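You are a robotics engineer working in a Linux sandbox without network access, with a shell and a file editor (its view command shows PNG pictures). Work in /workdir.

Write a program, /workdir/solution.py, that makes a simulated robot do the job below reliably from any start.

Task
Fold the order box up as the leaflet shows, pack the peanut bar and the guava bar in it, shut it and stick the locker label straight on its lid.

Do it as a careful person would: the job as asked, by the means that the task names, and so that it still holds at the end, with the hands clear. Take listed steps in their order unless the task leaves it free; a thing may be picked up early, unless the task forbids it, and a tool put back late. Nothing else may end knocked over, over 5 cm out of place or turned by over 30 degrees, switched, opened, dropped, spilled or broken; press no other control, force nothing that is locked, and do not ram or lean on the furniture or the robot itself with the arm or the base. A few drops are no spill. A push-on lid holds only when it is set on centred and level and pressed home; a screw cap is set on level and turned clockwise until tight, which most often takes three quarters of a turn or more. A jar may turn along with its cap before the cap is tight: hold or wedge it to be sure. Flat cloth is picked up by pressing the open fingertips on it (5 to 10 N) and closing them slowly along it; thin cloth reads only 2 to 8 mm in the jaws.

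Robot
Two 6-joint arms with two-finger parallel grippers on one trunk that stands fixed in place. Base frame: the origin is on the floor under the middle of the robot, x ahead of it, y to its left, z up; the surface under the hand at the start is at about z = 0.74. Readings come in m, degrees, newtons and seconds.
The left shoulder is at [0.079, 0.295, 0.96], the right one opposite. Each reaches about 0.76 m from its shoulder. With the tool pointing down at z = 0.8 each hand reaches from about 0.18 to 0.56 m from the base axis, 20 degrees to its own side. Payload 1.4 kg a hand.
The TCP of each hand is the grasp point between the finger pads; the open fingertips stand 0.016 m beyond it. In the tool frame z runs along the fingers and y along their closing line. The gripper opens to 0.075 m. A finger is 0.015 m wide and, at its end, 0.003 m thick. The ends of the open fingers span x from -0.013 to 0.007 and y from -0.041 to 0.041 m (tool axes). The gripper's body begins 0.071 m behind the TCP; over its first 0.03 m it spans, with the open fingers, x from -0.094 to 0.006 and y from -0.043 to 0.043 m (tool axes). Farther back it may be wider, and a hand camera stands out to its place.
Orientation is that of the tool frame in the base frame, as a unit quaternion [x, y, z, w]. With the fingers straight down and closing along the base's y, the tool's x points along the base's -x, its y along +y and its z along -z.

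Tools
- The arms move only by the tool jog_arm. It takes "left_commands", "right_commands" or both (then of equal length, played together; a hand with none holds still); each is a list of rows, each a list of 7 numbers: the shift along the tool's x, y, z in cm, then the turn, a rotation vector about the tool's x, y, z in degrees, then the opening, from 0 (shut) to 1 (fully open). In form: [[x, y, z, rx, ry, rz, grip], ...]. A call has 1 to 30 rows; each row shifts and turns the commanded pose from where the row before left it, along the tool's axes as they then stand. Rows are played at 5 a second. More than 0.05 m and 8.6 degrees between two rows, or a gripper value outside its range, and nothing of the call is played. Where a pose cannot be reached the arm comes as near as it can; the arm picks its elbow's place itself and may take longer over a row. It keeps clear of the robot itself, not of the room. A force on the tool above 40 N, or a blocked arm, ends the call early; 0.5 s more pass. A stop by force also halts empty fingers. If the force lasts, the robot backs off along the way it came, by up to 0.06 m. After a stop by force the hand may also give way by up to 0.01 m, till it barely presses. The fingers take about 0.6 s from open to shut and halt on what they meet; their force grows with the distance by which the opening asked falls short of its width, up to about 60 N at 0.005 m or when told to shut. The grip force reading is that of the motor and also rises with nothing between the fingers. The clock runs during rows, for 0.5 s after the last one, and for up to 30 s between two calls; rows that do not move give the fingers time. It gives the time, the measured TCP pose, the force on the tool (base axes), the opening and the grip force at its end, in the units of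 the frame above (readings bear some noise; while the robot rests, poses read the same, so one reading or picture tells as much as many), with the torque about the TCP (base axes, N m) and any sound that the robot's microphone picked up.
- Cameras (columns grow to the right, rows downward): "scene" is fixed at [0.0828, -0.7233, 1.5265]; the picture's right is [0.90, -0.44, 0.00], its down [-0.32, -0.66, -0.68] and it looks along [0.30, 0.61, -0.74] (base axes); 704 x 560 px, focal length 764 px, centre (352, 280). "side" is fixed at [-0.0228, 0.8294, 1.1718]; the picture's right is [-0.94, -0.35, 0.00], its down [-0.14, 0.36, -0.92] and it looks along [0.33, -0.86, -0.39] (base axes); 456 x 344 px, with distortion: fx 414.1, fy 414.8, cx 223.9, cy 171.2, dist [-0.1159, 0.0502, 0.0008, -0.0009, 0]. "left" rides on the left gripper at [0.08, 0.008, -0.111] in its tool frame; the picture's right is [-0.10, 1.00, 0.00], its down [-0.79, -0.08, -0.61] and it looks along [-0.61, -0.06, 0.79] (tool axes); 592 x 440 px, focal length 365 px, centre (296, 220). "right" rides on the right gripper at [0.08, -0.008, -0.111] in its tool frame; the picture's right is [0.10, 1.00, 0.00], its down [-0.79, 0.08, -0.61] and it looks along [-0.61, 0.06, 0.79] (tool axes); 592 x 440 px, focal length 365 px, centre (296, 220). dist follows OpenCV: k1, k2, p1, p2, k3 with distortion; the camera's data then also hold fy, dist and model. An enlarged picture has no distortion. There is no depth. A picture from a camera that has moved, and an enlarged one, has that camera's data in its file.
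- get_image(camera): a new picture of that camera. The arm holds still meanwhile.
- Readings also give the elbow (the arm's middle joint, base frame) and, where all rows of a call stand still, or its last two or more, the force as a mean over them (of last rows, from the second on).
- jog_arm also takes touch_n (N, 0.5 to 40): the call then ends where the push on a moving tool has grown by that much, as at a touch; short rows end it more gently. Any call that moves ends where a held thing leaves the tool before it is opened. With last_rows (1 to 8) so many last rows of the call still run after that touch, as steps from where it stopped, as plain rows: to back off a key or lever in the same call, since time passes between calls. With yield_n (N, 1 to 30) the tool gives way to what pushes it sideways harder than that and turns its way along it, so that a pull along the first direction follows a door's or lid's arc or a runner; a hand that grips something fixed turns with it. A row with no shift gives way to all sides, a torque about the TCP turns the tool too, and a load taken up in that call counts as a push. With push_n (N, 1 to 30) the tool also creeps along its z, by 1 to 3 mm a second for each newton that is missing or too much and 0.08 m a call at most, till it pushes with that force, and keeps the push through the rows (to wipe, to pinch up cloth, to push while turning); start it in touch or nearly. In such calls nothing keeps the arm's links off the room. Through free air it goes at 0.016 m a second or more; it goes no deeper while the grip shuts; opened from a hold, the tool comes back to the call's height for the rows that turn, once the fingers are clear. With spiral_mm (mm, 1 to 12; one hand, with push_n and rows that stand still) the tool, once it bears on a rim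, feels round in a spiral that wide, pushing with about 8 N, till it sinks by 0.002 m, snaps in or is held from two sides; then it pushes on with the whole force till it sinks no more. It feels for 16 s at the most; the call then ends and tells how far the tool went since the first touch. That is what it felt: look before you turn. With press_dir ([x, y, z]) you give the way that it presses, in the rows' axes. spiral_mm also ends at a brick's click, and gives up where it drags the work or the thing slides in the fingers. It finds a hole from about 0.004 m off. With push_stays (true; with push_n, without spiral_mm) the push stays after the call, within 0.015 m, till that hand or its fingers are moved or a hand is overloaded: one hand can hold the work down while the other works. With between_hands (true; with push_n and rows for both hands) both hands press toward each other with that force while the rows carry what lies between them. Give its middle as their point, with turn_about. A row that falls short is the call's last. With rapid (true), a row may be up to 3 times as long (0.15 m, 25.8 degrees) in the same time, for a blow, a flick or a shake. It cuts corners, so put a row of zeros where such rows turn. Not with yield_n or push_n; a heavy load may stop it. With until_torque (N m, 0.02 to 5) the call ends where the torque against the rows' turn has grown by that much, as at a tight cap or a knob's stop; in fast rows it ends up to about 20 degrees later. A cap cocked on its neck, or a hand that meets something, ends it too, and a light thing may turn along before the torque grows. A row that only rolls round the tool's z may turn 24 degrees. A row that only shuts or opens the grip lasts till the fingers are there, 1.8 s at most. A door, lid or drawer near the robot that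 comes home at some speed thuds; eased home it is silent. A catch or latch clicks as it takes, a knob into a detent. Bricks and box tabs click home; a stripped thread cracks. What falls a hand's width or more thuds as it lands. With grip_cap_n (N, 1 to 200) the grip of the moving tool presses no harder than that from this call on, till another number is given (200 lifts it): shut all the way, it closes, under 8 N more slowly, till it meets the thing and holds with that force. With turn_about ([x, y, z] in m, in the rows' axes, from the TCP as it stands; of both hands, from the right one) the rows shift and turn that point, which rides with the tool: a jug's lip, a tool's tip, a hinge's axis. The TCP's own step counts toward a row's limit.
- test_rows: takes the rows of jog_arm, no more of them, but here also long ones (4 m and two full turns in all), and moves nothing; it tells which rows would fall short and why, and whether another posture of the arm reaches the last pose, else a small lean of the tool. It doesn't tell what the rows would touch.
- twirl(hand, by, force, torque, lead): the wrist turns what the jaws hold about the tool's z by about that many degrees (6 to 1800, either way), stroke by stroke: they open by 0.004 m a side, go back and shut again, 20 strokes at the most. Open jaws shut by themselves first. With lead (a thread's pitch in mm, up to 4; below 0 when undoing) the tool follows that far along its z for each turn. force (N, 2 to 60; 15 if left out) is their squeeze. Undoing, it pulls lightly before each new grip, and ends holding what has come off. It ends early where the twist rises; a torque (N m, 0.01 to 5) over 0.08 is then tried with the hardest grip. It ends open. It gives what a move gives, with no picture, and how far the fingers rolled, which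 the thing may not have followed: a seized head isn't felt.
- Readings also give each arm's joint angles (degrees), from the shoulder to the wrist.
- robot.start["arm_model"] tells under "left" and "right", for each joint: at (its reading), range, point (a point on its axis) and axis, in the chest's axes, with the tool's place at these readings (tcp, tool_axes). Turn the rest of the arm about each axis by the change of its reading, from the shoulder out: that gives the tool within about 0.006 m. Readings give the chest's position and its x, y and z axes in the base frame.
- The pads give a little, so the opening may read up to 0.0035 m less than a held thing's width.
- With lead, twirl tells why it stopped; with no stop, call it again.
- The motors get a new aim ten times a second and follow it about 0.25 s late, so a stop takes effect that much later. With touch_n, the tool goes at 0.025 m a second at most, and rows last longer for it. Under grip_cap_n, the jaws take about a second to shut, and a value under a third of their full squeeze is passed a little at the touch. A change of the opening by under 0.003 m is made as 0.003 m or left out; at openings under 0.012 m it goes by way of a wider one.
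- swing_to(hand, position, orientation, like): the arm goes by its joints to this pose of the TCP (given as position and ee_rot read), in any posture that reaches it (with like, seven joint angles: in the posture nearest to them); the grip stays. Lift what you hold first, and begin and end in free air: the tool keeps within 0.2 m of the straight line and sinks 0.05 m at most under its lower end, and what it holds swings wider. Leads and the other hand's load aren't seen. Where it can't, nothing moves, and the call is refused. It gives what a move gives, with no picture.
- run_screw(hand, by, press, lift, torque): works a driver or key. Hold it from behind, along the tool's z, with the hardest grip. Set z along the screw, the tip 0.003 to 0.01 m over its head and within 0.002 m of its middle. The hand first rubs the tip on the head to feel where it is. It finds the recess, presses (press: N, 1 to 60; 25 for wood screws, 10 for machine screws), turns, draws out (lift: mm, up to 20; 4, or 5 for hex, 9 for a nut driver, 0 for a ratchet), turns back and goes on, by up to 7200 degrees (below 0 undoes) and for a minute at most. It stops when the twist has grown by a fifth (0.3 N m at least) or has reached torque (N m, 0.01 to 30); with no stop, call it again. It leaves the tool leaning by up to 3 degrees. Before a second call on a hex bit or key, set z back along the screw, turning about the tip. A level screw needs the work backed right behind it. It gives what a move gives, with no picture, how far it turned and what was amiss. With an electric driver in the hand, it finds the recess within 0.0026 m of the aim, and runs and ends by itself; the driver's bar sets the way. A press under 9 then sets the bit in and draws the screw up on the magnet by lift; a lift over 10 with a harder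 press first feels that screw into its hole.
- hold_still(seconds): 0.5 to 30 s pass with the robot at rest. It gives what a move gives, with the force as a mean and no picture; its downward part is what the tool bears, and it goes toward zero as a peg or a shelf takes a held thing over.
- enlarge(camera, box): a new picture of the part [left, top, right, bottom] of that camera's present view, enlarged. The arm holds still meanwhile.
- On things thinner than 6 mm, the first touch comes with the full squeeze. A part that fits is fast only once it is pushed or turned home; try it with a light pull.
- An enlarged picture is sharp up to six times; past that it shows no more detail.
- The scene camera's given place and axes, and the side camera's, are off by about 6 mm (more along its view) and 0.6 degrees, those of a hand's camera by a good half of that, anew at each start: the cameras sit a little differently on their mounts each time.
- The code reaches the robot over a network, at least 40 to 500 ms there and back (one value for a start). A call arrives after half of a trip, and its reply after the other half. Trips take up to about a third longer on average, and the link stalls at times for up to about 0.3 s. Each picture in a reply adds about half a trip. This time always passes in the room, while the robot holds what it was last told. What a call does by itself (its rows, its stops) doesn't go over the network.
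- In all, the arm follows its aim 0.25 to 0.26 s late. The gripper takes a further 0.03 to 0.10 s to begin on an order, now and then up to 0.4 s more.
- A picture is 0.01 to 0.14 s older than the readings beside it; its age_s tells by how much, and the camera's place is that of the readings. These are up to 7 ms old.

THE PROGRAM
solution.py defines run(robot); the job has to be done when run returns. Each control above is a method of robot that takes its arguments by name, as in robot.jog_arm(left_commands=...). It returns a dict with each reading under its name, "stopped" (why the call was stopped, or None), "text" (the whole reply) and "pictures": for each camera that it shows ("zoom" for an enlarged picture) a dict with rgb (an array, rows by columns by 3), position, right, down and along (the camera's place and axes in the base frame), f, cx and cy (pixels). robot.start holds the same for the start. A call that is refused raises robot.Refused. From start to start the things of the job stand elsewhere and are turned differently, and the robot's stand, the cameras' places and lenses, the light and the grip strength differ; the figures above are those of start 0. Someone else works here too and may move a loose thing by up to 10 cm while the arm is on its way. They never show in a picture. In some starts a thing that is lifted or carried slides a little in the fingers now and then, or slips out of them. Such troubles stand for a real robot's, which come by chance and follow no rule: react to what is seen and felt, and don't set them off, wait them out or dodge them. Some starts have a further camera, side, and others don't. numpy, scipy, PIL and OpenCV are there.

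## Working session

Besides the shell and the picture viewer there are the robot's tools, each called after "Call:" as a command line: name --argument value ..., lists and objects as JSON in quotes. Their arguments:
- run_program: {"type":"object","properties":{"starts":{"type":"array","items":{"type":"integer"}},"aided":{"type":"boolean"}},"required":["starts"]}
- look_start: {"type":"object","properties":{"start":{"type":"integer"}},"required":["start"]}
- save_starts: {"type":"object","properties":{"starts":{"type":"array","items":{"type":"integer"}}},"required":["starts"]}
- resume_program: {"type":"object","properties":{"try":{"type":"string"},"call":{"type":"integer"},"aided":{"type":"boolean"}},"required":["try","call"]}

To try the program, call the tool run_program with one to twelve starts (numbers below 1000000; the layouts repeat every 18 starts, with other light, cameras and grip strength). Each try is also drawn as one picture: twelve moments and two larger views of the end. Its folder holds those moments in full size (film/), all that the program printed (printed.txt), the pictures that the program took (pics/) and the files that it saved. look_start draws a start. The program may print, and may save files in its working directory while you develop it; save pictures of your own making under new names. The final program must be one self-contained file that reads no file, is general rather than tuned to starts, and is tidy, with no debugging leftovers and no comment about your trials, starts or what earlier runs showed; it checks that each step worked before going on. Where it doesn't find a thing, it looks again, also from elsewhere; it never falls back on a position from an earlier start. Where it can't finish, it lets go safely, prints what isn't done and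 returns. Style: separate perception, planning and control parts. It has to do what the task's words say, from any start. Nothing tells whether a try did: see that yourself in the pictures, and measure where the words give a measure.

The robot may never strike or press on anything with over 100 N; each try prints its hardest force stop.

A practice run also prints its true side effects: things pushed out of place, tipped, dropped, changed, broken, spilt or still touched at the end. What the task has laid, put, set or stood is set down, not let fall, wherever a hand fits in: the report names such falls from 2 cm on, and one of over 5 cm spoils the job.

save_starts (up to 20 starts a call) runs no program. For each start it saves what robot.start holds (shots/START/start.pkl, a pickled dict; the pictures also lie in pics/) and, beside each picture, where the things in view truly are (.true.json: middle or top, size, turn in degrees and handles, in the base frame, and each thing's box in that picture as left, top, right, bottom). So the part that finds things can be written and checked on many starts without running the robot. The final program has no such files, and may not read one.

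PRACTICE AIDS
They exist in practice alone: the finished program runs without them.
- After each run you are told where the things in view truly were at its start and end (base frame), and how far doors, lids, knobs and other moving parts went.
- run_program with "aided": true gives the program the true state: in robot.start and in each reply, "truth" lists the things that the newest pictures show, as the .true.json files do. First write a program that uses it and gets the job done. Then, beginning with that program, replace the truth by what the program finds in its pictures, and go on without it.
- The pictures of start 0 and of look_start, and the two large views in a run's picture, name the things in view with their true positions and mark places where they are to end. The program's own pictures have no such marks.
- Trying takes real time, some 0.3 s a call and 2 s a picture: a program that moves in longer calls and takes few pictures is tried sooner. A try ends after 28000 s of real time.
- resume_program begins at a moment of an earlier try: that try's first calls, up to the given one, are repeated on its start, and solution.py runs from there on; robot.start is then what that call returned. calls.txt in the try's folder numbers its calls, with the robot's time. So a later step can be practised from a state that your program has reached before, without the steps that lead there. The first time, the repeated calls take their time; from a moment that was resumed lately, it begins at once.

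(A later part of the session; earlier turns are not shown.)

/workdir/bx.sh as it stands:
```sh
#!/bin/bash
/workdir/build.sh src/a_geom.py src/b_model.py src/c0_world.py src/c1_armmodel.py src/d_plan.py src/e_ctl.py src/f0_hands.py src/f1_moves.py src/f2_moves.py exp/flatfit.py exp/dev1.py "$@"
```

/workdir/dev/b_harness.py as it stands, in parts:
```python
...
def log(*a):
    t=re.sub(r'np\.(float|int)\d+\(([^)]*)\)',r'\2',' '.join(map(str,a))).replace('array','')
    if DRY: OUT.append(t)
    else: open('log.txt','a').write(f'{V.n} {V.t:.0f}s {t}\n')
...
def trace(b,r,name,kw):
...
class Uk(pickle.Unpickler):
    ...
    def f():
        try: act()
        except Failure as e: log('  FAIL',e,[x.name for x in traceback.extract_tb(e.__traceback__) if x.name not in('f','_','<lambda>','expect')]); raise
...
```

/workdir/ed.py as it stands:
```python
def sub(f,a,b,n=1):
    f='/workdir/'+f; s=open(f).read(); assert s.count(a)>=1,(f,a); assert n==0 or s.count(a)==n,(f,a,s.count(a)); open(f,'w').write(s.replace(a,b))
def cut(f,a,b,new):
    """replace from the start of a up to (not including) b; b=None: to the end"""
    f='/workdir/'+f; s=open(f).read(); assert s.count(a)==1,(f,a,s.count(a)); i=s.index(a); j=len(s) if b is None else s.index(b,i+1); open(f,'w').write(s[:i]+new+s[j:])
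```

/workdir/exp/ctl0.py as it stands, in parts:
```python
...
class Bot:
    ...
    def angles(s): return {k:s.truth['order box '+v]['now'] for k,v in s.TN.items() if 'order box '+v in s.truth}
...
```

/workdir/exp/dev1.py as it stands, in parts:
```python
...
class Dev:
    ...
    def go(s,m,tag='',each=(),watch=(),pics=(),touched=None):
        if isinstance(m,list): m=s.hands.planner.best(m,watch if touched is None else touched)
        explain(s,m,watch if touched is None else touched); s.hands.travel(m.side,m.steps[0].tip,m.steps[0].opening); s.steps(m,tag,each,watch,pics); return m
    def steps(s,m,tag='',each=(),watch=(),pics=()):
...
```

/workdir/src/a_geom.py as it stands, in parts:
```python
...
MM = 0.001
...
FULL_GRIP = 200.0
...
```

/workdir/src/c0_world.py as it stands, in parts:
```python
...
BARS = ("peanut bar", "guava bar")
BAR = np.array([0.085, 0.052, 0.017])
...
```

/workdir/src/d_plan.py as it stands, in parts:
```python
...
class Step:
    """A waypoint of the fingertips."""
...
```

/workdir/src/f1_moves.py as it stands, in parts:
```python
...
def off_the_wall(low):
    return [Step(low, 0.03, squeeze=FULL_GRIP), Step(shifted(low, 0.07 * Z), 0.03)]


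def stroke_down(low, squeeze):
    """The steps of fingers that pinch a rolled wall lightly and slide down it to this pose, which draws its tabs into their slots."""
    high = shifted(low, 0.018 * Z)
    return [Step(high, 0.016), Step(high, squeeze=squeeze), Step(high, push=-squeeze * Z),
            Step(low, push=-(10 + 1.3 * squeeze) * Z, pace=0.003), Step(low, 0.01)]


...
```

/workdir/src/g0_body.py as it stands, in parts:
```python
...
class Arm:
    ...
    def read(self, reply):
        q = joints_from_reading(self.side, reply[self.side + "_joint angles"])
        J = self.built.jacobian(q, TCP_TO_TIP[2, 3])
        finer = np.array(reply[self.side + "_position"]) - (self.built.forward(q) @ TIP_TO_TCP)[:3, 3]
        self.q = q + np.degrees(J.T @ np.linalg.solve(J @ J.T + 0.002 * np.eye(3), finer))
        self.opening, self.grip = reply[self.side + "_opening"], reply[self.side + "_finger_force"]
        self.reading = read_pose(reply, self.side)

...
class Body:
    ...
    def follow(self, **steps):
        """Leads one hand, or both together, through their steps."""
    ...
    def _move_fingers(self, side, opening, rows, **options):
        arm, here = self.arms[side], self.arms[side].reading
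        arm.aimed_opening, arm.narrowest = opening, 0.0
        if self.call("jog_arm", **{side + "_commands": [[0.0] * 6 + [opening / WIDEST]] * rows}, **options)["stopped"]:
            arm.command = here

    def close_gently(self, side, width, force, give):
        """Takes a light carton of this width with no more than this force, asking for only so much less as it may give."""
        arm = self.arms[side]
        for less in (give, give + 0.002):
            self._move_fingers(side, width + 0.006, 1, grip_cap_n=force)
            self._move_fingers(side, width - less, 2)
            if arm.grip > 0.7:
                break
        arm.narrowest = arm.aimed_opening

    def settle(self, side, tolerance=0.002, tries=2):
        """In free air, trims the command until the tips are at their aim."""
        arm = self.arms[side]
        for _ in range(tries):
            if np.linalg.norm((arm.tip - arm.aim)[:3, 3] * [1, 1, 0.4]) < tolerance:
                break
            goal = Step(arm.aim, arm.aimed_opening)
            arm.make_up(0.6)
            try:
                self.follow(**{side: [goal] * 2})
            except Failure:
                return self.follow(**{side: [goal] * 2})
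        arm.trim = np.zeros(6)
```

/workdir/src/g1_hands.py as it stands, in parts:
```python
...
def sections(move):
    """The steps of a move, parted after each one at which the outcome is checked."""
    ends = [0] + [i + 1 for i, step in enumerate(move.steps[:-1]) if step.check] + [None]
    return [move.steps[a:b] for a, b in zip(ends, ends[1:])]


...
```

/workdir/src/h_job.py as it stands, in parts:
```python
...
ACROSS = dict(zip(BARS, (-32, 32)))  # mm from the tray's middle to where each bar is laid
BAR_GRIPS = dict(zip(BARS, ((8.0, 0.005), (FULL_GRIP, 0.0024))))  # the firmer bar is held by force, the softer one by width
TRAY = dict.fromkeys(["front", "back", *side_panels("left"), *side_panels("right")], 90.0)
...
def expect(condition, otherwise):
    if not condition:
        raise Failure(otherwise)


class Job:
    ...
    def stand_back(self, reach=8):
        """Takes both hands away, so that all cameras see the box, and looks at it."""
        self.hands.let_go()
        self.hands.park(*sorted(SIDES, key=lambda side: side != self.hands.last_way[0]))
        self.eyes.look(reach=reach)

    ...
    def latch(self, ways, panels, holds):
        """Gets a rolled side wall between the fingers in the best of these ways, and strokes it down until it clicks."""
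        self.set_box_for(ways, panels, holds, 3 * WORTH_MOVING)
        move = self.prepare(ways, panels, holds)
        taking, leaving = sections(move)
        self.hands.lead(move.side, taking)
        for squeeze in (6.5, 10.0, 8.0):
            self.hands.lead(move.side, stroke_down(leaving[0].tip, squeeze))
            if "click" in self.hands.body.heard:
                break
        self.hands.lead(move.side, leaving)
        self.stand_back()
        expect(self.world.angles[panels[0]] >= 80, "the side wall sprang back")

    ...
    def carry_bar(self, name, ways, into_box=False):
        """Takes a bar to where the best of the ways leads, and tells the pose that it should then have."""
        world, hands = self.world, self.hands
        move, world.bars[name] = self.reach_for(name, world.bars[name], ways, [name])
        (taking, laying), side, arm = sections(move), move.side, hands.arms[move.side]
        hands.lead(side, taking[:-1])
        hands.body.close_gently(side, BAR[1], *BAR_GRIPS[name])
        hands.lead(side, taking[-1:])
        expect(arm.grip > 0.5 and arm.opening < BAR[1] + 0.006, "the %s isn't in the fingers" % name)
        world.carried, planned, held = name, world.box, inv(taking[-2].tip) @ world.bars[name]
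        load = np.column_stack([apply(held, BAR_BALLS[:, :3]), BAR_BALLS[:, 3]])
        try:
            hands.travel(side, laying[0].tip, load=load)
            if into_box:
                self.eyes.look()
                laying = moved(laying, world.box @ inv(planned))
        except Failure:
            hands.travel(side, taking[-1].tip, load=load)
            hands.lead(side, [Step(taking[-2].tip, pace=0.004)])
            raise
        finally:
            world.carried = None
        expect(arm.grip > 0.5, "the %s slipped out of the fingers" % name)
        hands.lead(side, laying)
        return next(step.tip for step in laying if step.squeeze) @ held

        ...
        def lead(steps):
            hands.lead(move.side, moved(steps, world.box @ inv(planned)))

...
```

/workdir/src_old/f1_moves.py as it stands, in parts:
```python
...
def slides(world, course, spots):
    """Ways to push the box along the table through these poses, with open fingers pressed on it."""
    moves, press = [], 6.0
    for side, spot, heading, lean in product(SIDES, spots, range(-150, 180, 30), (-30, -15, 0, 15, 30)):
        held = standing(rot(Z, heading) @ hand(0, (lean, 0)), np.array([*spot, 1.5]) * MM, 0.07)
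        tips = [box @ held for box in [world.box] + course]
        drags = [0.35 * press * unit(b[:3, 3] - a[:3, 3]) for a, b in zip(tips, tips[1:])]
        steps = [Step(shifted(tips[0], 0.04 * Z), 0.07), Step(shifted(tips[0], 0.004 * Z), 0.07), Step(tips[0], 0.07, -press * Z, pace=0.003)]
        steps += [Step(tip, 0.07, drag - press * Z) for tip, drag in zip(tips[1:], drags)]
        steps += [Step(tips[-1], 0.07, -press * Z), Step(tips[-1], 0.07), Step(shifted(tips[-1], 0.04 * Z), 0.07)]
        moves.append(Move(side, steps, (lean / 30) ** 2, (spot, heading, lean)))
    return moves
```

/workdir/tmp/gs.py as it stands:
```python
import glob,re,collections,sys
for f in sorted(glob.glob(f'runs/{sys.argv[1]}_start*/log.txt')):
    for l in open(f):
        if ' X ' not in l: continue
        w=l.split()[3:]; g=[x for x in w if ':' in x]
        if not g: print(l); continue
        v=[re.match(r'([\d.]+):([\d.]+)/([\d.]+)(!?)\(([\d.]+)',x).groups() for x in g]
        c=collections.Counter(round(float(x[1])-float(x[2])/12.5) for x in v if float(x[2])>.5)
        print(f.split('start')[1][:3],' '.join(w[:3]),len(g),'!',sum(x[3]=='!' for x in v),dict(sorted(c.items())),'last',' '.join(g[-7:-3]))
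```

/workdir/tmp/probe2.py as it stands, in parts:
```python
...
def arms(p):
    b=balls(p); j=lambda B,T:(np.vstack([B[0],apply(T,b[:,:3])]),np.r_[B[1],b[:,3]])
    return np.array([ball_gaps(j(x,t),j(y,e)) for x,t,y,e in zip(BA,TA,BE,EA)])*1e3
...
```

Call:
run_program --starts '[116,126,131,118,128,120]' --aided true

```text
start 116: the program ran to its end; ended at 1007 s after 669 calls; force stops 0; side effects: none; picture: runs/123_start116/film.png
truly, at the start (base frame, m): order box middle [0.255, 0.04, 0.741], turned -97.0 degrees; peanut bar middle [0.293, 0.349, 0.748], turned -24.0 degrees; order box inside top [0.259, 0.039, 0.743], turned -97.0 degrees; guava bar middle [0.476, 0.243, 0.748], turned 57.0 degrees; locker label middle [0.448, -0.336, 0.815], turned -70.0 degrees; order box left inner wall middle [0.278, 0.225, 0.741], turned to 0.0 degrees (shut 90.0, open 0.0); order box left wall top middle [0.274, 0.193, 0.741], turned to 0.0 degrees (shut 90.0, open 0.0); order box right outer wall middle [0.24, -0.082, 0.741], turned to -0.0 degrees (shut 90.0, open 0.0); order box right back ear middle [0.324, -0.085, 0.741], turned to 0.0 degrees (shut 90.0, open 0.0); order box left outer wall middle [0.27, 0.161, 0.741], turned to -0.0 degrees (shut 90.0, open 0.0); order box right wall top middle [0.236, -0.114, 0.741], turned to 0.0 degrees (shut 90.0, open 0.0); order box left back ear middle [0.353, 0.143, 0.741], turned to 0.0 degrees (shut 90.0, open 0.0); order box back wall middle [0.34, 0.029, 0.741], turned to -0.0 degrees (shut 90.0, open 0.0); order box right inner wall middle [0.232, -0.146, 0.741], turned to 0.0 degrees (shut 90.0, open 0.0); order box right front ear middle [0.157, -0.064, 0.741], turned to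 -0.0 degrees (shut 90.0, open 0.0); order box left front ear middle [0.186, 0.164, 0.741], turned to -0.0 degrees (shut 90.0, open 0.0)
truly, at the end (base frame, m): order box middle [0.255, 0.04, 0.741], turned -97.0 degrees; peanut bar middle [0.295, 0.35, 0.748], turned -24.0 degrees; order box inside top [0.259, 0.039, 0.743], turned -97.0 degrees; guava bar middle [0.513, 0.216, 0.748], turned 54.0 degrees; locker label middle [0.448, -0.336, 0.815], turned -70.0 degrees; order box left inner wall middle [0.278, 0.225, 0.741], turned to 0.0 degrees (shut 90.0, open 0.0); order box left wall top middle [0.274, 0.193, 0.741], turned to 0.0 degrees (shut 90.0, open 0.0); order box left outer wall middle [0.27, 0.161, 0.741], turned to -0.0 degrees (shut 90.0, open 0.0); order box left front ear middle [0.186, 0.164, 0.741], turned to -0.0 degrees (shut 90.0, open 0.0); order box left back ear middle [0.353, 0.143, 0.741], turned to 0.0 degrees (shut 90.0, open 0.0); order box right inner wall middle [0.232, -0.146, 0.741], turned to 0.0 degrees (shut 90.0, open 0.0); order box right wall top middle [0.236, -0.114, 0.741], turned to 0.0 degrees (shut 90.0, open 0.0); order box right outer wall middle [0.24, -0.082, 0.741], turned to -0.0 degrees (shut 90.0, open 0.0); order box right back ear middle [0.324, -0.085, 0.741], turned to 0.0 degrees (shut 90.0, open 0.0); order box left lid wing middle [0.437, 0.121, 0.741], turned to 0.0 degrees (shut 90.0, open 0.0); order box right front ear middle [0.157, -0.064, 0.741], turned to -0.0 degrees (shut 90.0, open 0.0)
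truly, parts that move: order box left inner wall turns from 90 (shut) to 0 (open) degrees: 0 at the start, 0 to 0 on the way, 0 at the end; order box left wall top turns from 90 (shut) to 0 (open) degrees: 0 at the start, 0 to 0 on the way, 0 at the end; order box right outer wall turns from 90 (shut) to 0 (open) degrees: -0 at the start, -0 to -0 on the way, -0 at the end; order box right back ear turns from 90 (shut) to 0 (open) degrees: 0 at the start, 0 to 0 on the way, 0 at the end; order box left outer wall turns from 90 (shut) to 0 (open) degrees: -0 at the start, -0 to -0 on the way, -0 at the end; order box right wall top turns from 90 (shut) to 0 (open) degrees: 0 at the start, 0 to 0 on the way, 0 at the end; order box left back ear turns from 90 (shut) to 0 (open) degrees: 0 at the start, 0 to 0 on the way, 0 at the end; order box back wall turns from 90 (shut) to 0 (open) degrees: -0 at the start, -0 to -0 on the way, -0 at the end

start 126: the program ran to its end; ended at 1192 s after 888 calls; force stops 0; side effects: ob candy broken; picture: runs/123_start126/film.png
truly, at the start (base frame, m): order box middle [0.346, 0.009, 0.741], turned -71.0 degrees; peanut bar middle [0.411, 0.255, 0.748], turned 12.0 degrees; order box inside top [0.35, 0.01, 0.743], turned -71.0 degrees; guava bar middle [0.297, 0.344, 0.748], turned -157.0 degrees; locker label middle [0.269, -0.398, 0.815], turned -74.0 degrees; order box right front ear middle [0.303, -0.127, 0.741], turned to -0.0 degrees (shut 90.0, open 0.0); order box left inner wall middle [0.286, 0.185, 0.741], turned to 0.0 degrees (shut 90.0, open 0.0); order box left wall top middle [0.296, 0.155, 0.741], turned to 0.0 degrees (shut 90.0, open 0.0); order box right outer wall middle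 [0.386, -0.107, 0.741], turned to -0.0 degrees (shut 90.0, open 0.0); order box left back ear middle [0.389, 0.144, 0.741], turned to 0.0 degrees (shut 90.0, open 0.0); order box right wall top middle [0.396, -0.138, 0.741], turned to 0.0 degrees (shut 90.0, open 0.0); order box left outer wall middle [0.306, 0.124, 0.741], turned to -0.0 degrees (shut 90.0, open 0.0); order box front wall middle [0.265, -0.019, 0.741], turned to 0.0 degrees (shut 90.0, open 0.0); order box right inner wall middle [0.406, -0.168, 0.741], turned to 0.0 degrees (shut 90.0, open 0.0); order box left lid wing middle [0.474, 0.161, 0.741], turned to 0.0 degrees (shut 90.0, open 0.0); order box right back ear middle [0.463, -0.073, 0.741], turned to 0.0 degrees (shut 90.0, open 0.0)
truly, at the end (base frame, m): order box middle [0.346, 0.009, 0.741], turned -71.0 degrees; peanut bar middle [0.412, 0.241, 0.748], turned 11.0 degrees; order box inside top [0.35, 0.01, 0.743], turned -71.0 degrees; guava bar middle [0.312, 0.293, 0.748], turned -153.0 degrees; locker label middle [0.269, -0.398, 0.815], turned -74.0 degrees; order box left lid wing middle [0.474, 0.161, 0.741], turned to 0.0 degrees (shut 90.0, open 0.0); order box left back ear middle [0.389, 0.144, 0.741], turned to 0.0 degrees (shut 90.0, open 0.0); order box left inner wall middle [0.286, 0.185, 0.741], turned to 0.0 degrees (shut 90.0, open 0.0); order box left wall top middle [0.296, 0.155, 0.741], turned to 0.0 degrees (shut 90.0, open 0.0); order box left outer wall middle [0.306, 0.124, 0.741], turned to -0.0 degrees (shut 90.0, open 0.0); label feeder middle [0.326, -0.382, 0.777], turned -74.0 degrees; order box right inner wall middle [0.406, -0.168, 0.741], turned to 0.0 degrees (shut 90.0, open 0.0); order box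 right wall top middle [0.396, -0.138, 0.741], turned to 0.0 degrees (shut 90.0, open 0.0); order box right outer wall middle [0.386, -0.107, 0.741], turned to -0.0 degrees (shut 90.0, open 0.0); order box right front ear middle [0.303, -0.127, 0.741], turned to -0.0 degrees (shut 90.0, open 0.0); order box lid middle [0.506, 0.063, 0.741], turned to -0.0 degrees (shut 90.0, open 0.0)
truly, parts that move: order box right front ear turns from 90 (shut) to 0 (open) degrees: -0 at the start, -0 to -0 on the way, -0 at the end; order box left inner wall turns from 90 (shut) to 0 (open) degrees: 0 at the start, 0 to 0 on the way, 0 at the end; order box left wall top turns from 90 (shut) to 0 (open) degrees: 0 at the start, 0 to 0 on the way, 0 at the end; order box right outer wall turns from 90 (shut) to 0 (open) degrees: -0 at the start, -0 to -0 on the way, -0 at the end; order box left back ear turns from 90 (shut) to 0 (open) degrees: 0 at the start, 0 to 0 on the way, 0 at the end; order box right wall top turns from 90 (shut) to 0 (open) degrees: 0 at the start, 0 to 0 on the way, 0 at the end; order box left outer wall turns from 90 (shut) to 0 (open) degrees: -0 at the start, -0 to -0 on the way, -0 at the end; order box front wall turns from 90 (shut) to 0 (open) degrees: 0 at the start, 0 to 0 on the way, 0 at the end

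start 131: the program ran to its end; ended at 1093 s after 918 calls; force stops 0; side effects: ob candy broken; picture: runs/123_start131/film.png
truly, at the start (base frame, m): order box middle [0.343, 0.112, 0.741], turned -90.0 degrees; peanut bar middle [0.304, 0.381, 0.748], turned -28.0 degrees; order box inside top [0.347, 0.112, 0.743], turned -90.0 degrees; guava bar middle [0.4, 0.425, 0.748], turned -176.0 degrees; locker label middle [0.49, -0.283, 0.815], turned -78.0 degrees; order box right front ear middle [0.259, -0.003, 0.741], turned to -0.0 degrees (shut 90.0, open 0.0); order box left inner wall middle [0.341, 0.299, 0.741], turned to 0.0 degrees (shut 90.0, open 0.0); order box left wall top middle [0.341, 0.267, 0.741], turned to 0.0 degrees (shut 90.0, open 0.0); order box right outer wall middle [0.344, -0.01, 0.741], turned to -0.0 degrees (shut 90.0, open 0.0); order box left outer wall middle [0.342, 0.235, 0.741], turned to -0.0 degrees (shut 90.0, open 0.0); order box right wall top middle [0.344, -0.043, 0.741], turned to 0.0 degrees (shut 90.0, open 0.0); order box front wall middle [0.257, 0.112, 0.741], turned to 0.0 degrees (shut 90.0, open 0.0); order box left front ear middle [0.258, 0.226, 0.741], turned to -0.0 degrees (shut 90.0, open 0.0); order box right inner wall middle [0.344, -0.074, 0.741], turned to 0.0 degrees (shut 90.0, open 0.0); order box left back ear middle [0.426, 0.228, 0.741], turned to 0.0 degrees (shut 90.0, open 0.0); order box right back ear middle [0.428, -0.002, 0.741], turned to 0.0 degrees (shut 90.0, open 0.0)
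truly, at the end (base frame, m): order box middle [0.343, 0.112, 0.741], turned -90.0 degrees; peanut bar middle [0.314, 0.395, 0.748], turned -27.0 degrees; order box inside top [0.347, 0.112, 0.743], turned -90.0 degrees; guava bar middle [0.403, 0.386, 0.748], turned -175.0 degrees; locker label middle [0.49, -0.283, 0.815], turned -78.0 degrees; order box left inner wall middle [0.341, 0.299, 0.741], turned to 0.0 degrees (shut 90.0, open 0.0); order box left wall top middle [0.341, 0.267, 0.741], turned to 0.0 degrees (shut 90.0, open 0.0); order box left front ear middle [0.258, 0.226, 0.741], turned to -0.0 degrees (shut 90.0, open 0.0); order box left outer wall middle [0.342, 0.235, 0.741], turned to -0.0 degrees (shut 90.0, open 0.0); order box left back ear middle [0.426, 0.228, 0.741], turned to 0.0 degrees (shut 90.0, open 0.0); label feeder middle [0.549, -0.271, 0.777], turned -78.0 degrees; order box front wall middle [0.257, 0.112, 0.741], turned to 0.0 degrees (shut 90.0, open 0.0); order box right inner wall middle [0.344, -0.074, 0.741], turned to 0.0 degrees (shut 90.0, open 0.0); order box left lid wing middle [0.512, 0.217, 0.741], turned to 0.0 degrees (shut 90.0, open 0.0); order box back wall middle [0.428, 0.113, 0.741], turned to -0.0 degrees (shut 90.0, open 0.0); order box right wall top middle [0.344, -0.043, 0.741], turned to 0.0 degrees (shut 90.0, open 0.0)
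truly, parts that move: order box right front ear turns from 90 (shut) to 0 (open) degrees: -0 at the start, -0 to -0 on the way, -0 at the end; order box left inner wall turns from 90 (shut) to 0 (open) degrees: 0 at the start, 0 to 0 on the way, 0 at the end; order box left wall top turns from 90 (shut) to 0 (open) degrees: 0 at the start, 0 to 0 on the way, 0 at the end; order box right outer wall turns from 90 (shut) to 0 (open) degrees: -0 at the start, -0 to -0 on the way, -0 at the end; order box left outer wall turns from 90 (shut) to 0 (open) degrees: -0 at the start, -0 to -0 on the way, -0 at the end; order box right wall top turns from 90 (shut) to 0 (open) degrees: 0 at the start, 0 to 0 on the way, 0 at the end; order box front wall turns from 90 (shut) to 0 (open) degrees: 0 at the start, 0 to 0 on the way, 0 at the end; order box left front ear turns from 90 (shut) to 0 (open) degrees: -0 at the start, -0 to -0 on the way, -0 at the end

start 118: the program ran to its end; ended at 1239 s after 963 calls; force stops 0; side effects: ob guava broken; picture: runs/123_start118/film.png
truly, at the start (base frame, m): order box middle [0.33, 0.119, 0.741], turned -85.0 degrees; peanut bar middle [0.372, 0.364, 0.748], turned -136.0 degrees; order box inside top [0.334, 0.12, 0.743], turned -85.0 degrees; guava bar middle [0.349, 0.477, 0.748], turned -62.0 degrees; locker label middle [0.383, -0.28, 0.815], turned -60.0 degrees; order box left wall top middle [0.316, 0.274, 0.742], turned to 0.0 degrees (shut 90.0, open 0.0); order box right front ear middle [0.255, -0.002, 0.742], turned to 0.0 degrees (shut 90.0, open 0.0); order box left inner wall middle [0.314, 0.305, 0.742], turned to 0.0 degrees (shut 90.0, open 0.0); order box left outer wall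 middle [0.319, 0.241, 0.742], turned to -0.0 degrees (shut 90.0, open 0.0); order box left front ear middle [0.236, 0.227, 0.742], turned to -0.0 degrees (shut 90.0, open 0.0); order box right outer wall middle [0.34, -0.003, 0.742], turned to 0.0 degrees (shut 90.0, open 0.0); order box front wall middle [0.245, 0.112, 0.742], turned to 0.0 degrees (shut 90.0, open 0.0); order box right wall top middle [0.343, -0.035, 0.742], turned to 0.0 degrees (shut 90.0, open 0.0); order box left back ear middle [0.404, 0.241, 0.742], turned to 0.0 degrees (shut 90.0, open 0.0); order box right inner wall middle [0.345, -0.067, 0.742], turned to 0.0 degrees (shut 90.0, open 0.0); order box right back ear middle [0.423, 0.012, 0.741], turned to 0.0 degrees (shut 90.0, open 0.0)
truly, at the end (base frame, m): order box middle [0.328, 0.115, 0.741], turned -84.0 degrees; peanut bar middle [0.404, 0.328, 0.748], turned -134.0 degrees; order box inside top [0.332, 0.116, 0.743], turned -84.0 degrees; guava bar middle [0.357, 0.484, 0.748], turned -62.0 degrees; locker label middle [0.383, -0.28, 0.815], turned -60.0 degrees; order box left inner wall middle [0.309, 0.301, 0.742], turned to 0.0 degrees (shut 90.0, open 0.0); order box left wall top middle [0.312, 0.269, 0.742], turned to 0.0 degrees (shut 90.0, open 0.0); label feeder middle [0.435, -0.249, 0.777], turned -60.0 degrees; order box left outer wall middle [0.316, 0.237, 0.742], turned to 0.0 degrees (shut 90.0, open 0.0); order box left back ear middle [0.4, 0.238, 0.742], turned to 0.0 degrees (shut 90.0, open 0.0); order box left front ear middle [0.233, 0.221, 0.741], turned to 0.0 degrees (shut 90.0, open 0.0); order box left lid wing middle [0.487, 0.236, 0.742], turned to 0.0 degrees (shut 90.0, open 0.0); order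 box right inner wall middle [0.348, -0.07, 0.742], turned to -0.0 degrees (shut 90.0, open 0.0); order box back wall middle [0.414, 0.124, 0.741], turned to -0.0 degrees (shut 90.0, open 0.0); order box right wall top middle [0.344, -0.039, 0.742], turned to -0.0 degrees (shut 90.0, open 0.0); order box lid middle [0.497, 0.133, 0.742], turned to 0.0 degrees (shut 90.0, open 0.0)
truly, parts that move: order box left wall top turns from 90 (shut) to 0 (open) degrees: 0 at the start, 0 to 0 on the way, 0 at the end; order box right front ear turns from 90 (shut) to 0 (open) degrees: 0 at the start, 0 to 0 on the way, 0 at the end; order box left inner wall turns from 90 (shut) to 0 (open) degrees: 0 at the start, 0 to 0 on the way, 0 at the end; order box left outer wall turns from 90 (shut) to 0 (open) degrees: -0 at the start, -0 to -0 on the way, 0 at the end; order box left front ear turns from 90 (shut) to 0 (open) degrees: -0 at the start, -0 to -0 on the way, 0 at the end; order box right outer wall turns from 90 (shut) to 0 (open) degrees: 0 at the start, 0 to 0 on the way, 0 at the end; order box front wall turns from 90 (shut) to 0 (open) degrees: 0 at the start, 0 to 0 on the way, -0 at the end; order box right wall top turns from 90 (shut) to 0 (open) degrees: 0 at the start, 0 to 0 on the way, -0 at the end

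start 128: the program ran to its end; ended at 139 s after 113 calls; force stops 0; side effects: none; picture: runs/123_start128/film.png
truly, at the start (base frame, m): order box middle [0.505, -0.015, 0.741], turned 50.0 degrees; peanut bar middle [0.351, 0.287, 0.748], turned -108.0 degrees; order box inside top [0.502, -0.013, 0.743], turned 50.0 degrees; guava bar middle [0.509, 0.317, 0.748], turned 155.0 degrees; locker label middle [0.495, -0.291, 0.815], turned -90.0 degrees; order box left back ear middle [0.367, -0.049, 0.741], turned to 0.0 degrees (shut 90.0, open 0.0); order box left lid wing middle [0.308, 0.016, 0.741], turned to 0.0 degrees (shut 90.0, open 0.0); order box left wall top middle [0.405, -0.134, 0.741], turned to 0.0 degrees (shut 90.0, open 0.0); order box left inner wall middle [0.385, -0.158, 0.741], turned to 0.0 degrees (shut 90.0, open 0.0); order box left outer wall middle [0.426, -0.109, 0.741], turned to -0.0 degrees (shut 90.0, open 0.0); order box tuck flap middle [0.314, 0.146, 0.741], turned to -0.0 degrees (shut 90.0, open 0.0); order box back wall middle [0.44, 0.04, 0.741], turned to -0.0 degrees (shut 90.0, open 0.0); order box lid middle [0.376, 0.094, 0.741], turned to -0.0 degrees (shut 90.0, open 0.0); order box left front ear middle [0.495, -0.157, 0.741], turned to -0.0 degrees (shut 90.0, open 0.0); order box right lid wing middle [0.441, 0.174, 0.741], turned to 0.0 degrees (shut 90.0, open 0.0); order box front wall middle [0.57, -0.07, 0.741], turned to 0.0 degrees (shut 90.0, open 0.0)
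truly, at the end (base frame, m): order box middle [0.505, -0.015, 0.741], turned 50.0 degrees; peanut bar middle [0.351, 0.287, 0.748], turned -108.0 degrees; order box inside top [0.502, -0.013, 0.743], turned 50.0 degrees; guava bar middle [0.509, 0.318, 0.748], turned 154.0 degrees; locker label middle [0.495, -0.291, 0.815], turned -90.0 degrees; order box tuck flap middle [0.314, 0.146, 0.741], turned to -0.0 degrees (shut 90.0, open 0.0); order box right lid wing middle [0.441, 0.174, 0.741], turned to 0.0 degrees (shut 90.0, open 0.0); order box lid middle [0.376, 0.094, 0.741], turned to -0.0 degrees (shut 90.0, open 0.0); order box left inner wall middle [0.385, -0.158, 0.741], turned to 0.0 degrees (shut 90.0, open 0.0); order box left wall top middle [0.405, -0.134, 0.741], turned to 0.0 degrees (shut 90.0, open 0.0); order box right back ear middle [0.515, 0.127, 0.741], turned to 0.0 degrees (shut 90.0, open 0.0); order box left outer wall middle [0.426, -0.109, 0.741], turned to -0.0 degrees (shut 90.0, open 0.0); label feeder middle [0.555, -0.291, 0.777], turned -90.0 degrees; order box left front ear middle [0.495, -0.157, 0.741], turned to -0.0 degrees (shut 90.0, open 0.0); order box back wall middle [0.44, 0.04, 0.741], turned to -0.0 degrees (shut 90.0, open 0.0); order box left back ear middle [0.367, -0.049, 0.741], turned to 0.0 degrees (shut 90.0, open 0.0)
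truly, parts that move: order box left back ear turns from 90 (shut) to 0 (open) degrees: 0 at the start, 0 to 0 on the way, 0 at the end; order box left lid wing turns from 90 (shut) to 0 (open) degrees: 0 at the start, 0 to 0 on the way, 0 at the end; order box left wall top turns from 90 (shut) to 0 (open) degrees: 0 at the start, 0 to 0 on the way, 0 at the end; order box left inner wall turns from 90 (shut) to 0 (open) degrees: 0 at the start, 0 to 0 on the way, 0 at the end; order box left outer wall turns from 90 (shut) to 0 (open) degrees: -0 at the start, -0 to -0 on the way, -0 at the end; order box tuck flap turns from 90 (shut) to 0 (open) degrees: -0 at the start, -0 to -0 on the way, -0 at the end; order box back wall turns from 90 (shut) to 0 (open) degrees: -0 at the start, -0 to -0 on the way, -0 at the end; order box lid turns from 90 (shut) to 0 (open) degrees: -0 at the start, -0 to -0 on the way, -0 at the end

start 120: the program ran to its end; ended at 186 s after 109 calls; force stops 0; side effects: none; picture: runs/123_start120/film.png
truly, at the start (base frame, m): order box middle [0.401, 0.138, 0.741], turned -79.0 degrees; peanut bar middle [0.453, 0.428, 0.748], turned 72.0 degrees; order box inside top [0.405, 0.139, 0.743], turned -79.0 degrees; guava bar middle [0.572, 0.396, 0.748], turned 25.0 degrees; locker label middle [0.559, -0.233, 0.815], turned -71.0 degrees; order box left wall top middle [0.371, 0.29, 0.741], turned to 0.0 degrees (shut 90.0, open 0.0); order box left inner wall middle [0.364, 0.321, 0.741], turned to 0.0 degrees (shut 90.0, open 0.0); order box left outer wall middle [0.377, 0.258, 0.741], turned to -0.0 degrees (shut 90.0, open 0.0); order box left front ear middle [0.296, 0.234, 0.741], turned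 to -0.0 degrees (shut 90.0, open 0.0); order box right front ear middle [0.341, 0.009, 0.741], turned to -0.0 degrees (shut 90.0, open 0.0); order box left back ear middle [0.461, 0.267, 0.741], turned to 0.0 degrees (shut 90.0, open 0.0); order box front wall middle [0.318, 0.121, 0.741], turned to 0.0 degrees (shut 90.0, open 0.0); order box right outer wall middle [0.425, 0.018, 0.741], turned to -0.0 degrees (shut 90.0, open 0.0); order box right wall top middle [0.432, -0.014, 0.741], turned to 0.0 degrees (shut 90.0, open 0.0); order box right inner wall middle [0.438, -0.045, 0.741], turned to 0.0 degrees (shut 90.0, open 0.0); order box back wall middle [0.485, 0.155, 0.741], turned to -0.0 degrees (shut 90.0, open 0.0)
truly, at the end (base frame, m): order box middle [0.401, 0.138, 0.741], turned -79.0 degrees; peanut bar middle [0.453, 0.427, 0.748], turned 72.0 degrees; order box inside top [0.405, 0.139, 0.743], turned -79.0 degrees; guava bar middle [0.57, 0.395, 0.748], turned 25.0 degrees; locker label middle [0.559, -0.233, 0.815], turned -71.0 degrees; order box left inner wall middle [0.364, 0.321, 0.741], turned to 0.0 degrees (shut 90.0, open 0.0); order box left wall top middle [0.371, 0.29, 0.741], turned to 0.0 degrees (shut 90.0, open 0.0); order box left back ear middle [0.461, 0.267, 0.741], turned to 0.0 degrees (shut 90.0, open 0.0); order box left outer wall middle [0.377, 0.258, 0.741], turned to -0.0 degrees (shut 90.0, open 0.0); order box left lid wing middle [0.548, 0.273, 0.741], turned to 0.0 degrees (shut 90.0, open 0.0); order box left front ear middle [0.296, 0.234, 0.741], turned to -0.0 degrees (shut 90.0, open 0.0); order box right inner wall middle [0.438, -0.045, 0.741], turned to 0.0 degrees (shut 90.0, open 0.0); order box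 back wall middle [0.485, 0.155, 0.741], turned to -0.0 degrees (shut 90.0, open 0.0); order box right front ear middle [0.341, 0.009, 0.741], turned to -0.0 degrees (shut 90.0, open 0.0); order box lid middle [0.567, 0.171, 0.741], turned to -0.0 degrees (shut 90.0, open 0.0); order box right wall top middle [0.432, -0.014, 0.741], turned to 0.0 degrees (shut 90.0, open 0.0)
truly, parts that move: order box left wall top turns from 90 (shut) to 0 (open) degrees: 0 at the start, 0 to 0 on the way, 0 at the end; order box left inner wall turns from 90 (shut) to 0 (open) degrees: 0 at the start, 0 to 0 on the way, 0 at the end; order box left outer wall turns from 90 (shut) to 0 (open) degrees: -0 at the start, -0 to -0 on the way, -0 at the end; order box left front ear turns from 90 (shut) to 0 (open) degrees: -0 at the start, -0 to -0 on the way, -0 at the end; order box right front ear turns from 90 (shut) to 0 (open) degrees: -0 at the start, -0 to -0 on the way, -0 at the end; order box left back ear turns from 90 (shut) to 0 (open) degrees: 0 at the start, 0 to 0 on the way, 0 at the end; order box front wall turns from 90 (shut) to 0 (open) degrees: 0 at the start, 0 to 0 on the way, 0 at the end; order box right outer wall turns from 90 (shut) to 0 (open) degrees: -0 at the start, -0 to -0 on the way, -0 at the end
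```

```bash
cd /workdir; python3 tmp/gs.py 123
```

```text
116 g 0 50 176 ! 95 {49: 90, 50: 76, 51: 2} last 53.0:49.9/0.1(1.3) 53.0:50.3/2.3(1.3) 53.4:50.3/0.0(1.4) 53.4:50.3/0.2(1.4)
116 p 0 50 18 ! 5 {49: 4, 50: 9} last 52.6:50.3/5.5(1.3) 52.6:50.3/4.6(1.3) 53.4:49.9/0.2!(1.4) 52.6:49.9/0.1(1.3)
118 g 0 50 102 ! 59 {47: 1, 48: 14, 49: 47, 50: 35} last 53.1:50.5/2.7(1.1) 53.4:49.0/5.3(1.1) 53.1:49.9/0.1!(1.6) 53.1:49.9/0.1(1.1)
118 p 0 50 193 ! 103 {48: 1, 49: 101, 50: 86} last 52.5:50.5/4.5(1.1) 53.4:49.6/7.2!(1.1) 53.4:50.5/0.1(1.1) 53.4:50.5/0.1(1.2)
120 g 0 51 5 ! 0 {} last 54.0:50.8/0.1(1.9) 53.8:50.8/0.2(1.5)
120 p 0 51 6 ! 0 {51: 1} last 53.8:51.2/2.0(1.4) 54.2:50.7/0.1(2.0) 53.7:50.7/0.1(1.4)
126 g 0 50 172 ! 111 {47: 5, 48: 14, 49: 85, 50: 60, 51: 3} last 53.5:49.5/5.7!(1.6) 53.5:49.5/5.8!(1.6) 53.5:50.5/0.1(1.2) 53.5:50.5/0.1(1.2)
126 p 0 50 93 ! 37 {49: 34, 50: 53, 51: 1} last 53.1:50.8/4.5(1.2) 52.8:50.5/5.5(1.1) 53.5:49.8/0.1!(1.7) 52.8:49.8/0.0(1.1)
128 g 0 51 5 ! 0 {} last 54.0:51.5/0.0(1.6) 54.5:51.5/0.0(1.0)
128 p 0 51 8 ! 0 {} last 53.8:50.7/0.0(1.1) 53.8:50.7/0.5(1.1) 53.8:50.7/0.0(1.0) 53.8:50.7/0.1(1.0)
131 g 0 50 200 ! 121 {48: 5, 49: 131, 50: 64} last 53.1:49.0/6.7!(0.9) 53.1:49.7/4.5!(0.9) 52.7:49.7/4.5!(1.5) 52.7:50.4/2.9(1.0)
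131 p 0 50 79 ! 36 {49: 36, 50: 38} last 52.7:50.4/4.5(1.0) 53.6:50.1/5.8!(1.6) 53.1:49.7/0.1!(1.5) 52.7:49.7/0.0(1.0)
```

```bash
cd /workdir; python3 - <<'E'
from ed import *
cut('src/g0_body.py','    def close_gently','    def settle','''    def relax(self, side):
        """Aims the hand at where it is, so that it doesn't spring on when its fingers let go."""
        arm = self.arms[side]
        self.follow(**{side: [Step(arm.tip, arm.aimed_opening)]})

    def close_gently(self, side, force, openings):
        """Takes a light carton by way of these openings with no more than this force, and by narrower ones if it isn't felt."""
        arm = self.arms[side]
        for less in (0.0, 0.001, 0.003):
            self._move_fingers(side, openings[0] - less, 1, grip_cap_n=force)
            for opening in openings[1:]:
                self._move_fingers(side, opening - less, 2)
            if arm.grip > 0.7:
                break
        arm.narrowest = arm.aimed_opening

''')
sub('src/h_job.py','''BAR_GRIPS = dict(zip(BARS, ((8.0, 0.005), (FULL_GRIP, 0.0024))))  # the firmer bar is held by force, the softer one by width''',
'''BAR_GRIPS = {BARS[0]: (8.0, BAR[1] + np.array([6, -5]) * MM),  # the firmer bar is held by a set force,
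             BARS[1]: (FULL_GRIP, BAR[1] + np.array([4, 1, -2]) * MM)}  # the softer one at a set width, reached in the smallest steps''')
sub('src/h_job.py','close_gently(side, BAR[1], *BAR_GRIPS[name])','close_gently(side, *BAR_GRIPS[name])')
sub('src/h_job.py','''            self.hands.lead(move.side, stroke_down(leaving[0].tip, squeeze))
            if "click" in self.hands.body.heard:
                break
''','''            if "click" not in self.hands.body.heard:
                self.hands.lead(move.side, stroke_down(low, squeeze))
                self.hands.body.relax(move.side)
''')
sub('src/h_job.py','''        taking, leaving = sections(move)
        self.hands.lead(move.side, taking)
        for squeeze''','''        taking, low = sections(move)[0], move.steps[-2].tip
        self.hands.lead(move.side, taking)
        for squeeze''')
sub('src/h_job.py','''        self.hands.lead(move.side, leaving)
        self.stand_back()
        expect(self.world.angles[panels[0]]''','''        self.hands.lead(move.side, off_the_wall(low))
        self.stand_back()
        expect(self.world.angles[panels[0]]''')
sub('src/f1_moves.py',''' pace=0.003), Step(low, 0.01)]''',''' pace=0.003)]''')
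E
grep -n "def relax" -A3 src/g0_body.py | head; grep -n "^BAR\b\|^BARS" src/*.py; cat runs/119_start156/trace.txt | tail -14 | cut -c1-170; grep -n "class OuterFinger" -A62 src/f1_moves.py
```

```text
186:    def relax(self, side):
187-        """Aims the hand at where it is, so that it doesn't spring on when its fingers let go."""
188-        arm = self.arms[side]
189-        self.follow(**{side: [Step(arm.tip, arm.aimed_opening)]})
src/c0_world.py:5:BARS = ("peanut bar", "guava bar")
src/c0_world.py:6:BAR = np.array([0.085, 0.052, 0.017])
1 103 r9 |R 103,-39,54 e5,4,8 p0,0,0 f1,0,-2 F8,1,-3 o0/43
1 114 r11 |R 103,-40,5 e3,-0,-1 p0,0,-18 f1,1,-18 F-8,-5,23 o0/46
1 119 r4 |L -97,-29,6 e-1,1,-2 p0,0,0 f-0,-0,1 F-0,-1,3 o55/0 |R 101,-43,4 e3,-1,-1 p0,0,-18 f1,1,-19 F-7,-4,24 o0/46
1 120 r26 |L -79,-29,46 e2,1,-1 p7,-1,-1 f6,-1,-0 F-7,1,-4 o56/3 |R 99,-45,2 e1,-2,-4 p-3,0,-18 f-2,1,-18 F4,-3,21 o0/45
1 121 r22 |L -90,-32,32 e5,-3,-1 p0,0,0 f-1,0,1 F-6,4,2 o55/0 |R 101,-44,4 e3,-1,-1 p0,0,-18 f1,1,-18 F1,-1,22 o0/45
1 126 r1 |L -89,-33,31 e1,-1,-1 p0,0,0 f0,0,0 F-6,6,2 o55/0 |R 101,-44,4 e3,-1,-1 p0,0,-18 f1,1,-18 F1,-2,21 o0/45
1 127 r4 |L -89,-35,31 e1,-2,-1 p0,0,0 f0,0,0 F0,-0,1 o70/0
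1 128 r1 |L -89,-35,31 e1,-2,-1 p0,0,0 f0,0,0 F-1,-0,0 o70/0
1 129 r8 |L -89,-32,94 e2,0,2 p0,0,0 f0,0,-1 F-0,-1,-4 o70/0 |R 101,-44,4 e3,-1,-1 p0,0,-18 f1,1,-18 F2,-2,20 o0/45
1 130 r9 |R 96,-37,50 e-1,6,4 p0,0,0 f2,-0,-1 F-1,-1,-4 o0/45
1 141 r11 |R 105,-80,3 e4,-6,-3 p0,0,-18 f1,2,-18 F-1,-2,21 o0/45
1 146 r4 |L -96,-51,9 e-0,-1,-3 p0,0,0 f-0,-0,2 F1,0,3 o56/0 |R 104,-80,3 e4,-5,-3 p0,0,-18 f1,2,-18 F-0,-2,22 o0/45
1 147 r26 |L -77,-46,47 e4,4,0 p7,-1,-1 f6,-1,-0 F-7,1,-5 o56/2 |R 101,-81,0 e1,-6,-5 p-3,0,-18 f-3,2,-18 F1,-2,22 o0/45
1 148 r22 |L -92,-52,37 e3,-2,-0 p0,0,0 f-0,-0,-0 F6,-5,-2 o56/0 |R 104,-80,2 e4,-5,-3 p0,0,-18 f1,1,-19 F3,-1,22 o0/45
34:class OuterFinger:
35-    """An open hand over a panel's free edge that works it with the pad of its outer finger.
36-    The tilt is the hand's lean away from the crease; lengths are in mm."""
37-    hinge: Hinge
38-    width: float
39-    along: float
40-    flip: int
41-    slant: float = 0.0
42-    upright: float = 0.0  # how much less it tilts on its way down, where there is little room
43-
44-    def step(self, point, tilt, opening, **more):
45-        R = astride(self.hinge, 90 - tilt, self.flip, self.slant)
46-        return Step(shifted(standing(R, point), self.flip * R[:, 1] * opening * MM / 2), opening * MM, **more)
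47-
48-    def bite(self, angle, press=7.0):
49-        """The fingertip comes down beside the flat panel, bears against its cut edge and
50-        carries that up until the crease has given; it then lets the panel down again."""
51-        hinge = self.hinge
52-
53-        def at(beyond, lifted=0.0, above=-2.0, **more):
54-            point = hinge.point(self.along, self.width + beyond, lifted, above)
55-            return self.step(point, 7 - self.upright * (beyond > 5), 55, **more)
56-
57-        def carrying(lifted, effort, force=press):
58-            push = effort * hinge.resistance(lifted, self.width) - force * hinge.ray(lifted)
59-            return at(-1, lifted, push=push, angles={hinge.name: lifted}, pace=0.007)
60-
61-        tilting = [at(6, push=-8 * Z), *[at(5, push=-8 * Z - 3 * hinge.outward)] * 2, at(0, push=-5 * Z - 9 * hinge.outward)]
62-        landed = at(7, push=-2.5 * Z, pace=0.003)
63-        return [at(8, above=30), at(8, above=8, exact=True), landed, *(tilting if self.upright else [landed] * len(tilting)),
64-                at(0, push=-1.5 * Z - 9 * hinge.outward), at(-1, push=-1.5 * Z - 9 * hinge.outward),
65-                at(-1, push=-1.5 * Z - press * hinge.outward),
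66-                *(carrying(a, min(1.2, a / 12)) for a in span(3, angle, 11)),
67-                carrying(angle / 2, 0.3, press / 2), carrying(angle / 3, 0, 0), at(10, angle / 3, check=True)]
68-
69-    def under(self, angle, tilt, overlap, opening, effort=1.0, press=0.0, clear=0.0, **more):
70-        """The finger behind the panel at this angle, reaching past its edge by the overlap."""
71-        hinge, radius = self.hinge, self.width
72-        if angle < 90 - tilt:
73-            point = hinge.point(self.along, radius, angle, -1.5) - overlap * MM * hinge.ray(90 - tilt)
74-        else:
75-            radius -= overlap
76-            point = hinge.point(self.along, radius, angle, -1.5)
77-        push = effort * hinge.resistance(angle, radius) - press * hinge.ray(angle)
78-        return self.step(point + clear * MM * hinge.outward, tilt, opening, push=push, angles={hinge.name: angle}, **more)
79-
80-
81-def press_holds(world, spots, force=18.0, aside=0.0, above=0.04):
82-    """Ways to press the box down at any of the spots (box frame, mm), coming from so far aside and above.
83-    A spot that also has a direction is pressed with open fingers that stand apart that way."""
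84-    moves = []
85-    for spot in spots:
86-        level = world.levelled if spot[0] < 56 else {}
87-        if len(spot) == 3:
88-            opening, hands = 0.0, [hand(*way) for way in product(range(-150, 180, 30), leans(0, 20, 35, 48))]
89-        else:
90-            opening, hands = 0.06, [world.box[:3, :3] @ rot(Z, spot[3] + turn) @ hand(0, (lean, 0))
91-                                    for turn, lean in product((90, -90), range(-40, 41, 10))]
92-        for R in hands:
93-            tip = standing(R, apply(world.box, np.array(spot[:3]) * MM), opening)
94-            start = shifted(tip, np.sign(spot[1]) * aside * world.box[:3, 1] + above * Z)
95-            steps = [Step(start, opening), Step(shifted(tip, (0.004 + aside / 6) * Z), opening),
96-                     Step(tip, opening, pace=0.003), Step(tip, opening, -force * Z, level)]
```

```bash
cd /workdir && cat runs/119_start156/log.txt | cut -c1-200 | head -24; grep -n "def first_folds" -A32 src/f1_moves.py; python3 - <<'E'
import glob,re
for d in sorted(glob.glob('runs/119_start*')+glob.glob('runs/112_start*')):
    T=[l for l in open(d+'/trace.txt') if l.startswith('1 ')]
    L=open(d+'/log.txt').read()
    out=[]
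    for i,l in enumerate(T):
        m=re.search(r'r4 .*\|([LR]) (-9\d,-?\d+,\d+) e(\S+) \S+ f(\S+) \S+ o5[3-7]',l)
        if m:
            n=int(l.split()[1]); fail=any(f'\n{k} ' in L and re.search(rf'\n{k} \S+ +FAIL the finger',L) for k in range(n,n+12))
            out.append(f'{m[1]}{m[2]} e{m[3]}'+' FAIL'*fail)
    print(d[5:].replace('start',''),' | '.join(out))
E
```

```text
0 0s == 0 finding the things (real 0 cpu 0)
14 7s    edge 0.290 leaflet 800,108,-3.0
33 39s    look 0.97 box 400,148,11.3
33 39s    shot failed ('right', -20, (10, 5), 0.17) 786.49,0.97
37 45s    regain right -4,-4,-2 
39 46s    shot failed ('right', -50, (20, 0), 0.03) 229.39,0.93
53 67s    cal 0.70 2.7,-2.6,0.8,-0.4,-0.2 -10.9,6.0,2.5,0.1,-0.1 G 6.1,1.9,-0.0
59 67s    edge 0.294 leaflet 810,96,-6.0
59 67s == 1 breaking the creases (real 73 cpu 6)
59 67s  # slide_blank L ((35, 185), 0, (0, 0)) c0.6 
59 67s  #  beside R ((0, -185), 0, (0, 0)) c0.5 
63 85s    look 0.96 box 407,140,11.4
69 92s    look 0.95 box 430,97,0.7
69 92s  # slide_blank L ((35, 185), 0, (0, 0)) c0.5 
69 92s  #  beside R ((0, -185), 0, (0, 0)) c0.6 
79 102s    look 0.93 box 443,66,-6.3
79 102s  # first_folds L (-30, 1, 0) c3.3 ARM:11@29 | hold R (100, -40, 1.5) c0.4 
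82 111s    regain right -4,-4,-3 
91 118s    look 0.91 box 445,69,-6.0
98 131s   FAIL the finger slipped off the front edge ['break_creases']
109 147s  # first_folds L (-30, 1, 8) c3.6 ARM:11@29 | hold R (100, -40, 1.5) c0.4 
118 171s    look 0.92 box 447,71,-5.3
125 184s   FAIL the finger slipped off the front edge ['break_creases']
136 201s  # first_folds L (-50, 1, 0) c3.4 ARM:17@29 | hold R (100, -75, 1.5) c0.4 
124:def first_folds(world, goal):
125-    """Ways to break both wall creases while the back wall is held down: the bottom is tipped up
126-    by the front wall's edge, then the front wall is pinched and bent as the bottom goes down.
127-    Without the hold, the hand then takes the box to the goal."""
128-    hinge, moves = Hinge(world, "bottom"), []
129-    for side, along, flip, upright in product(SIDES, (-70, -50, -30, 30, 50, 70), (1, -1), (0, 8)):
130-        finger = OuterFinger(hinge, 171.8, along, flip, upright=upright)
131-        if -0.015 < hinge.point(along, finger.width, 0)[0] - world.table_edge < 0.022:
132-            continue
133-        steps = finger.bite(34)
134-        steps += [finger.under(7, 10 - 1.3 * upright, 18, 55, 0, clear=10), finger.under(7, 10, 18, 55, 0, 3),
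135-                  finger.under(20, 14, 18, 55, 0.5, 3), finger.under(35, 22, 20, 50, 1, 2),
136-                  finger.under(55, 35, 26, 30), finger.under(55, 35, 26, 3), finger.under(55, 35, 26, 0)]
137-        states = [{"bottom": tipped, "front": bent}
138-                  for tipped, bent in ((55, 0), (68, 0), (55, 15), (35, 45), (15, 75), (15, 85), (25, 65), (35, 50))]
139-        folds = carried(world, "front", steps[-2], states)
140-        folds[1].dwell = folds[5].dwell = 5.0
141-        folds[-1].check = True
142-        held = inv(world.frames(**states[-1])["front"]) @ folds[-1].tip
143-        tipped, level = {"bottom": 15.0, "front": 50.0, "back": 15.0}, {"bottom": 0.0, "front": 62.0, "back": 30.0}
144-        steps += folds
145-        for share, state in ((0.1, tipped), (0.5, {**level, "bottom": 4.0}), (1.0, level)):
146-            box = blend(world.box, goal, share)
147-            steps.append(Step(panel_frames(state, box)["front"] @ held, angles=state, box=box))
148-        steps += [replace(steps[-1], opening=0.04), Step(drawn_back(steps[-1].tip, 0.04), 0.04, angles={**level, "front": 47.0}, box=goal)]
149-        moves.append(Move(side, steps, (along / 80) ** 2 + upright / 20, (along, flip, upright)))
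150-    return moves
151-
152-
153-def finger_hull(opening=0.0):
154-    """Points along the edges of the two fingers, from the tip pose."""
155-    depth = np.arange(0, 66, 4.0)
156-    thick = np.interp(depth, [0, 25, 65], [3, 7, 24]) + opening / MM / 2
112_116 L-97,71,8 e-1,1,0
112_118 L-97,51,11 e-1,1,-0
112_120 L-96,-29,11 e1,1,-1 FAIL | L-95,-29,8 e0,0,1
112_126 R-96,-51,11 e0,-1,-1
112_127 R-96,-71,7 e-0,-1,-0
112_128 R-97,-51,11 e-0,-2,-1
112_129 L-99,51,11 e-3,2,-1
112_131 L-97,51,13 e-1,1,1
112_133 L-99,52,12 e-3,2,0
112_137 L-98,-31,12 e-2,0,-0
112_140 L-98,-29,12 e-2,1,0
112_142 L-99,70,6 e-3,1,-2
119_150 
119_154 L-98,51,12 e-2,1,1
119_155 L-99,-32,11 e-3,0,-1
119_156 L-95,-31,10 e1,-1,-2 FAIL | L-97,-29,6 e-1,1,-2 FAIL | L-96,-51,9 e-0,-1,-3 FAIL
119_157 
119_158 L-96,-50,11 e-0,0,-1
119_159 L-99,-49,12 e-3,1,1
119_161 L-96,51,6 e-0,1,-1
119_162 R-97,-51,11 e-1,-1,-0
119_163 R-98,-71,7 e-2,-2,-1
119_164 R-97,-50,11 e-1,-0,-0
119_170 L-98,70,7 e-2,1,-0
```

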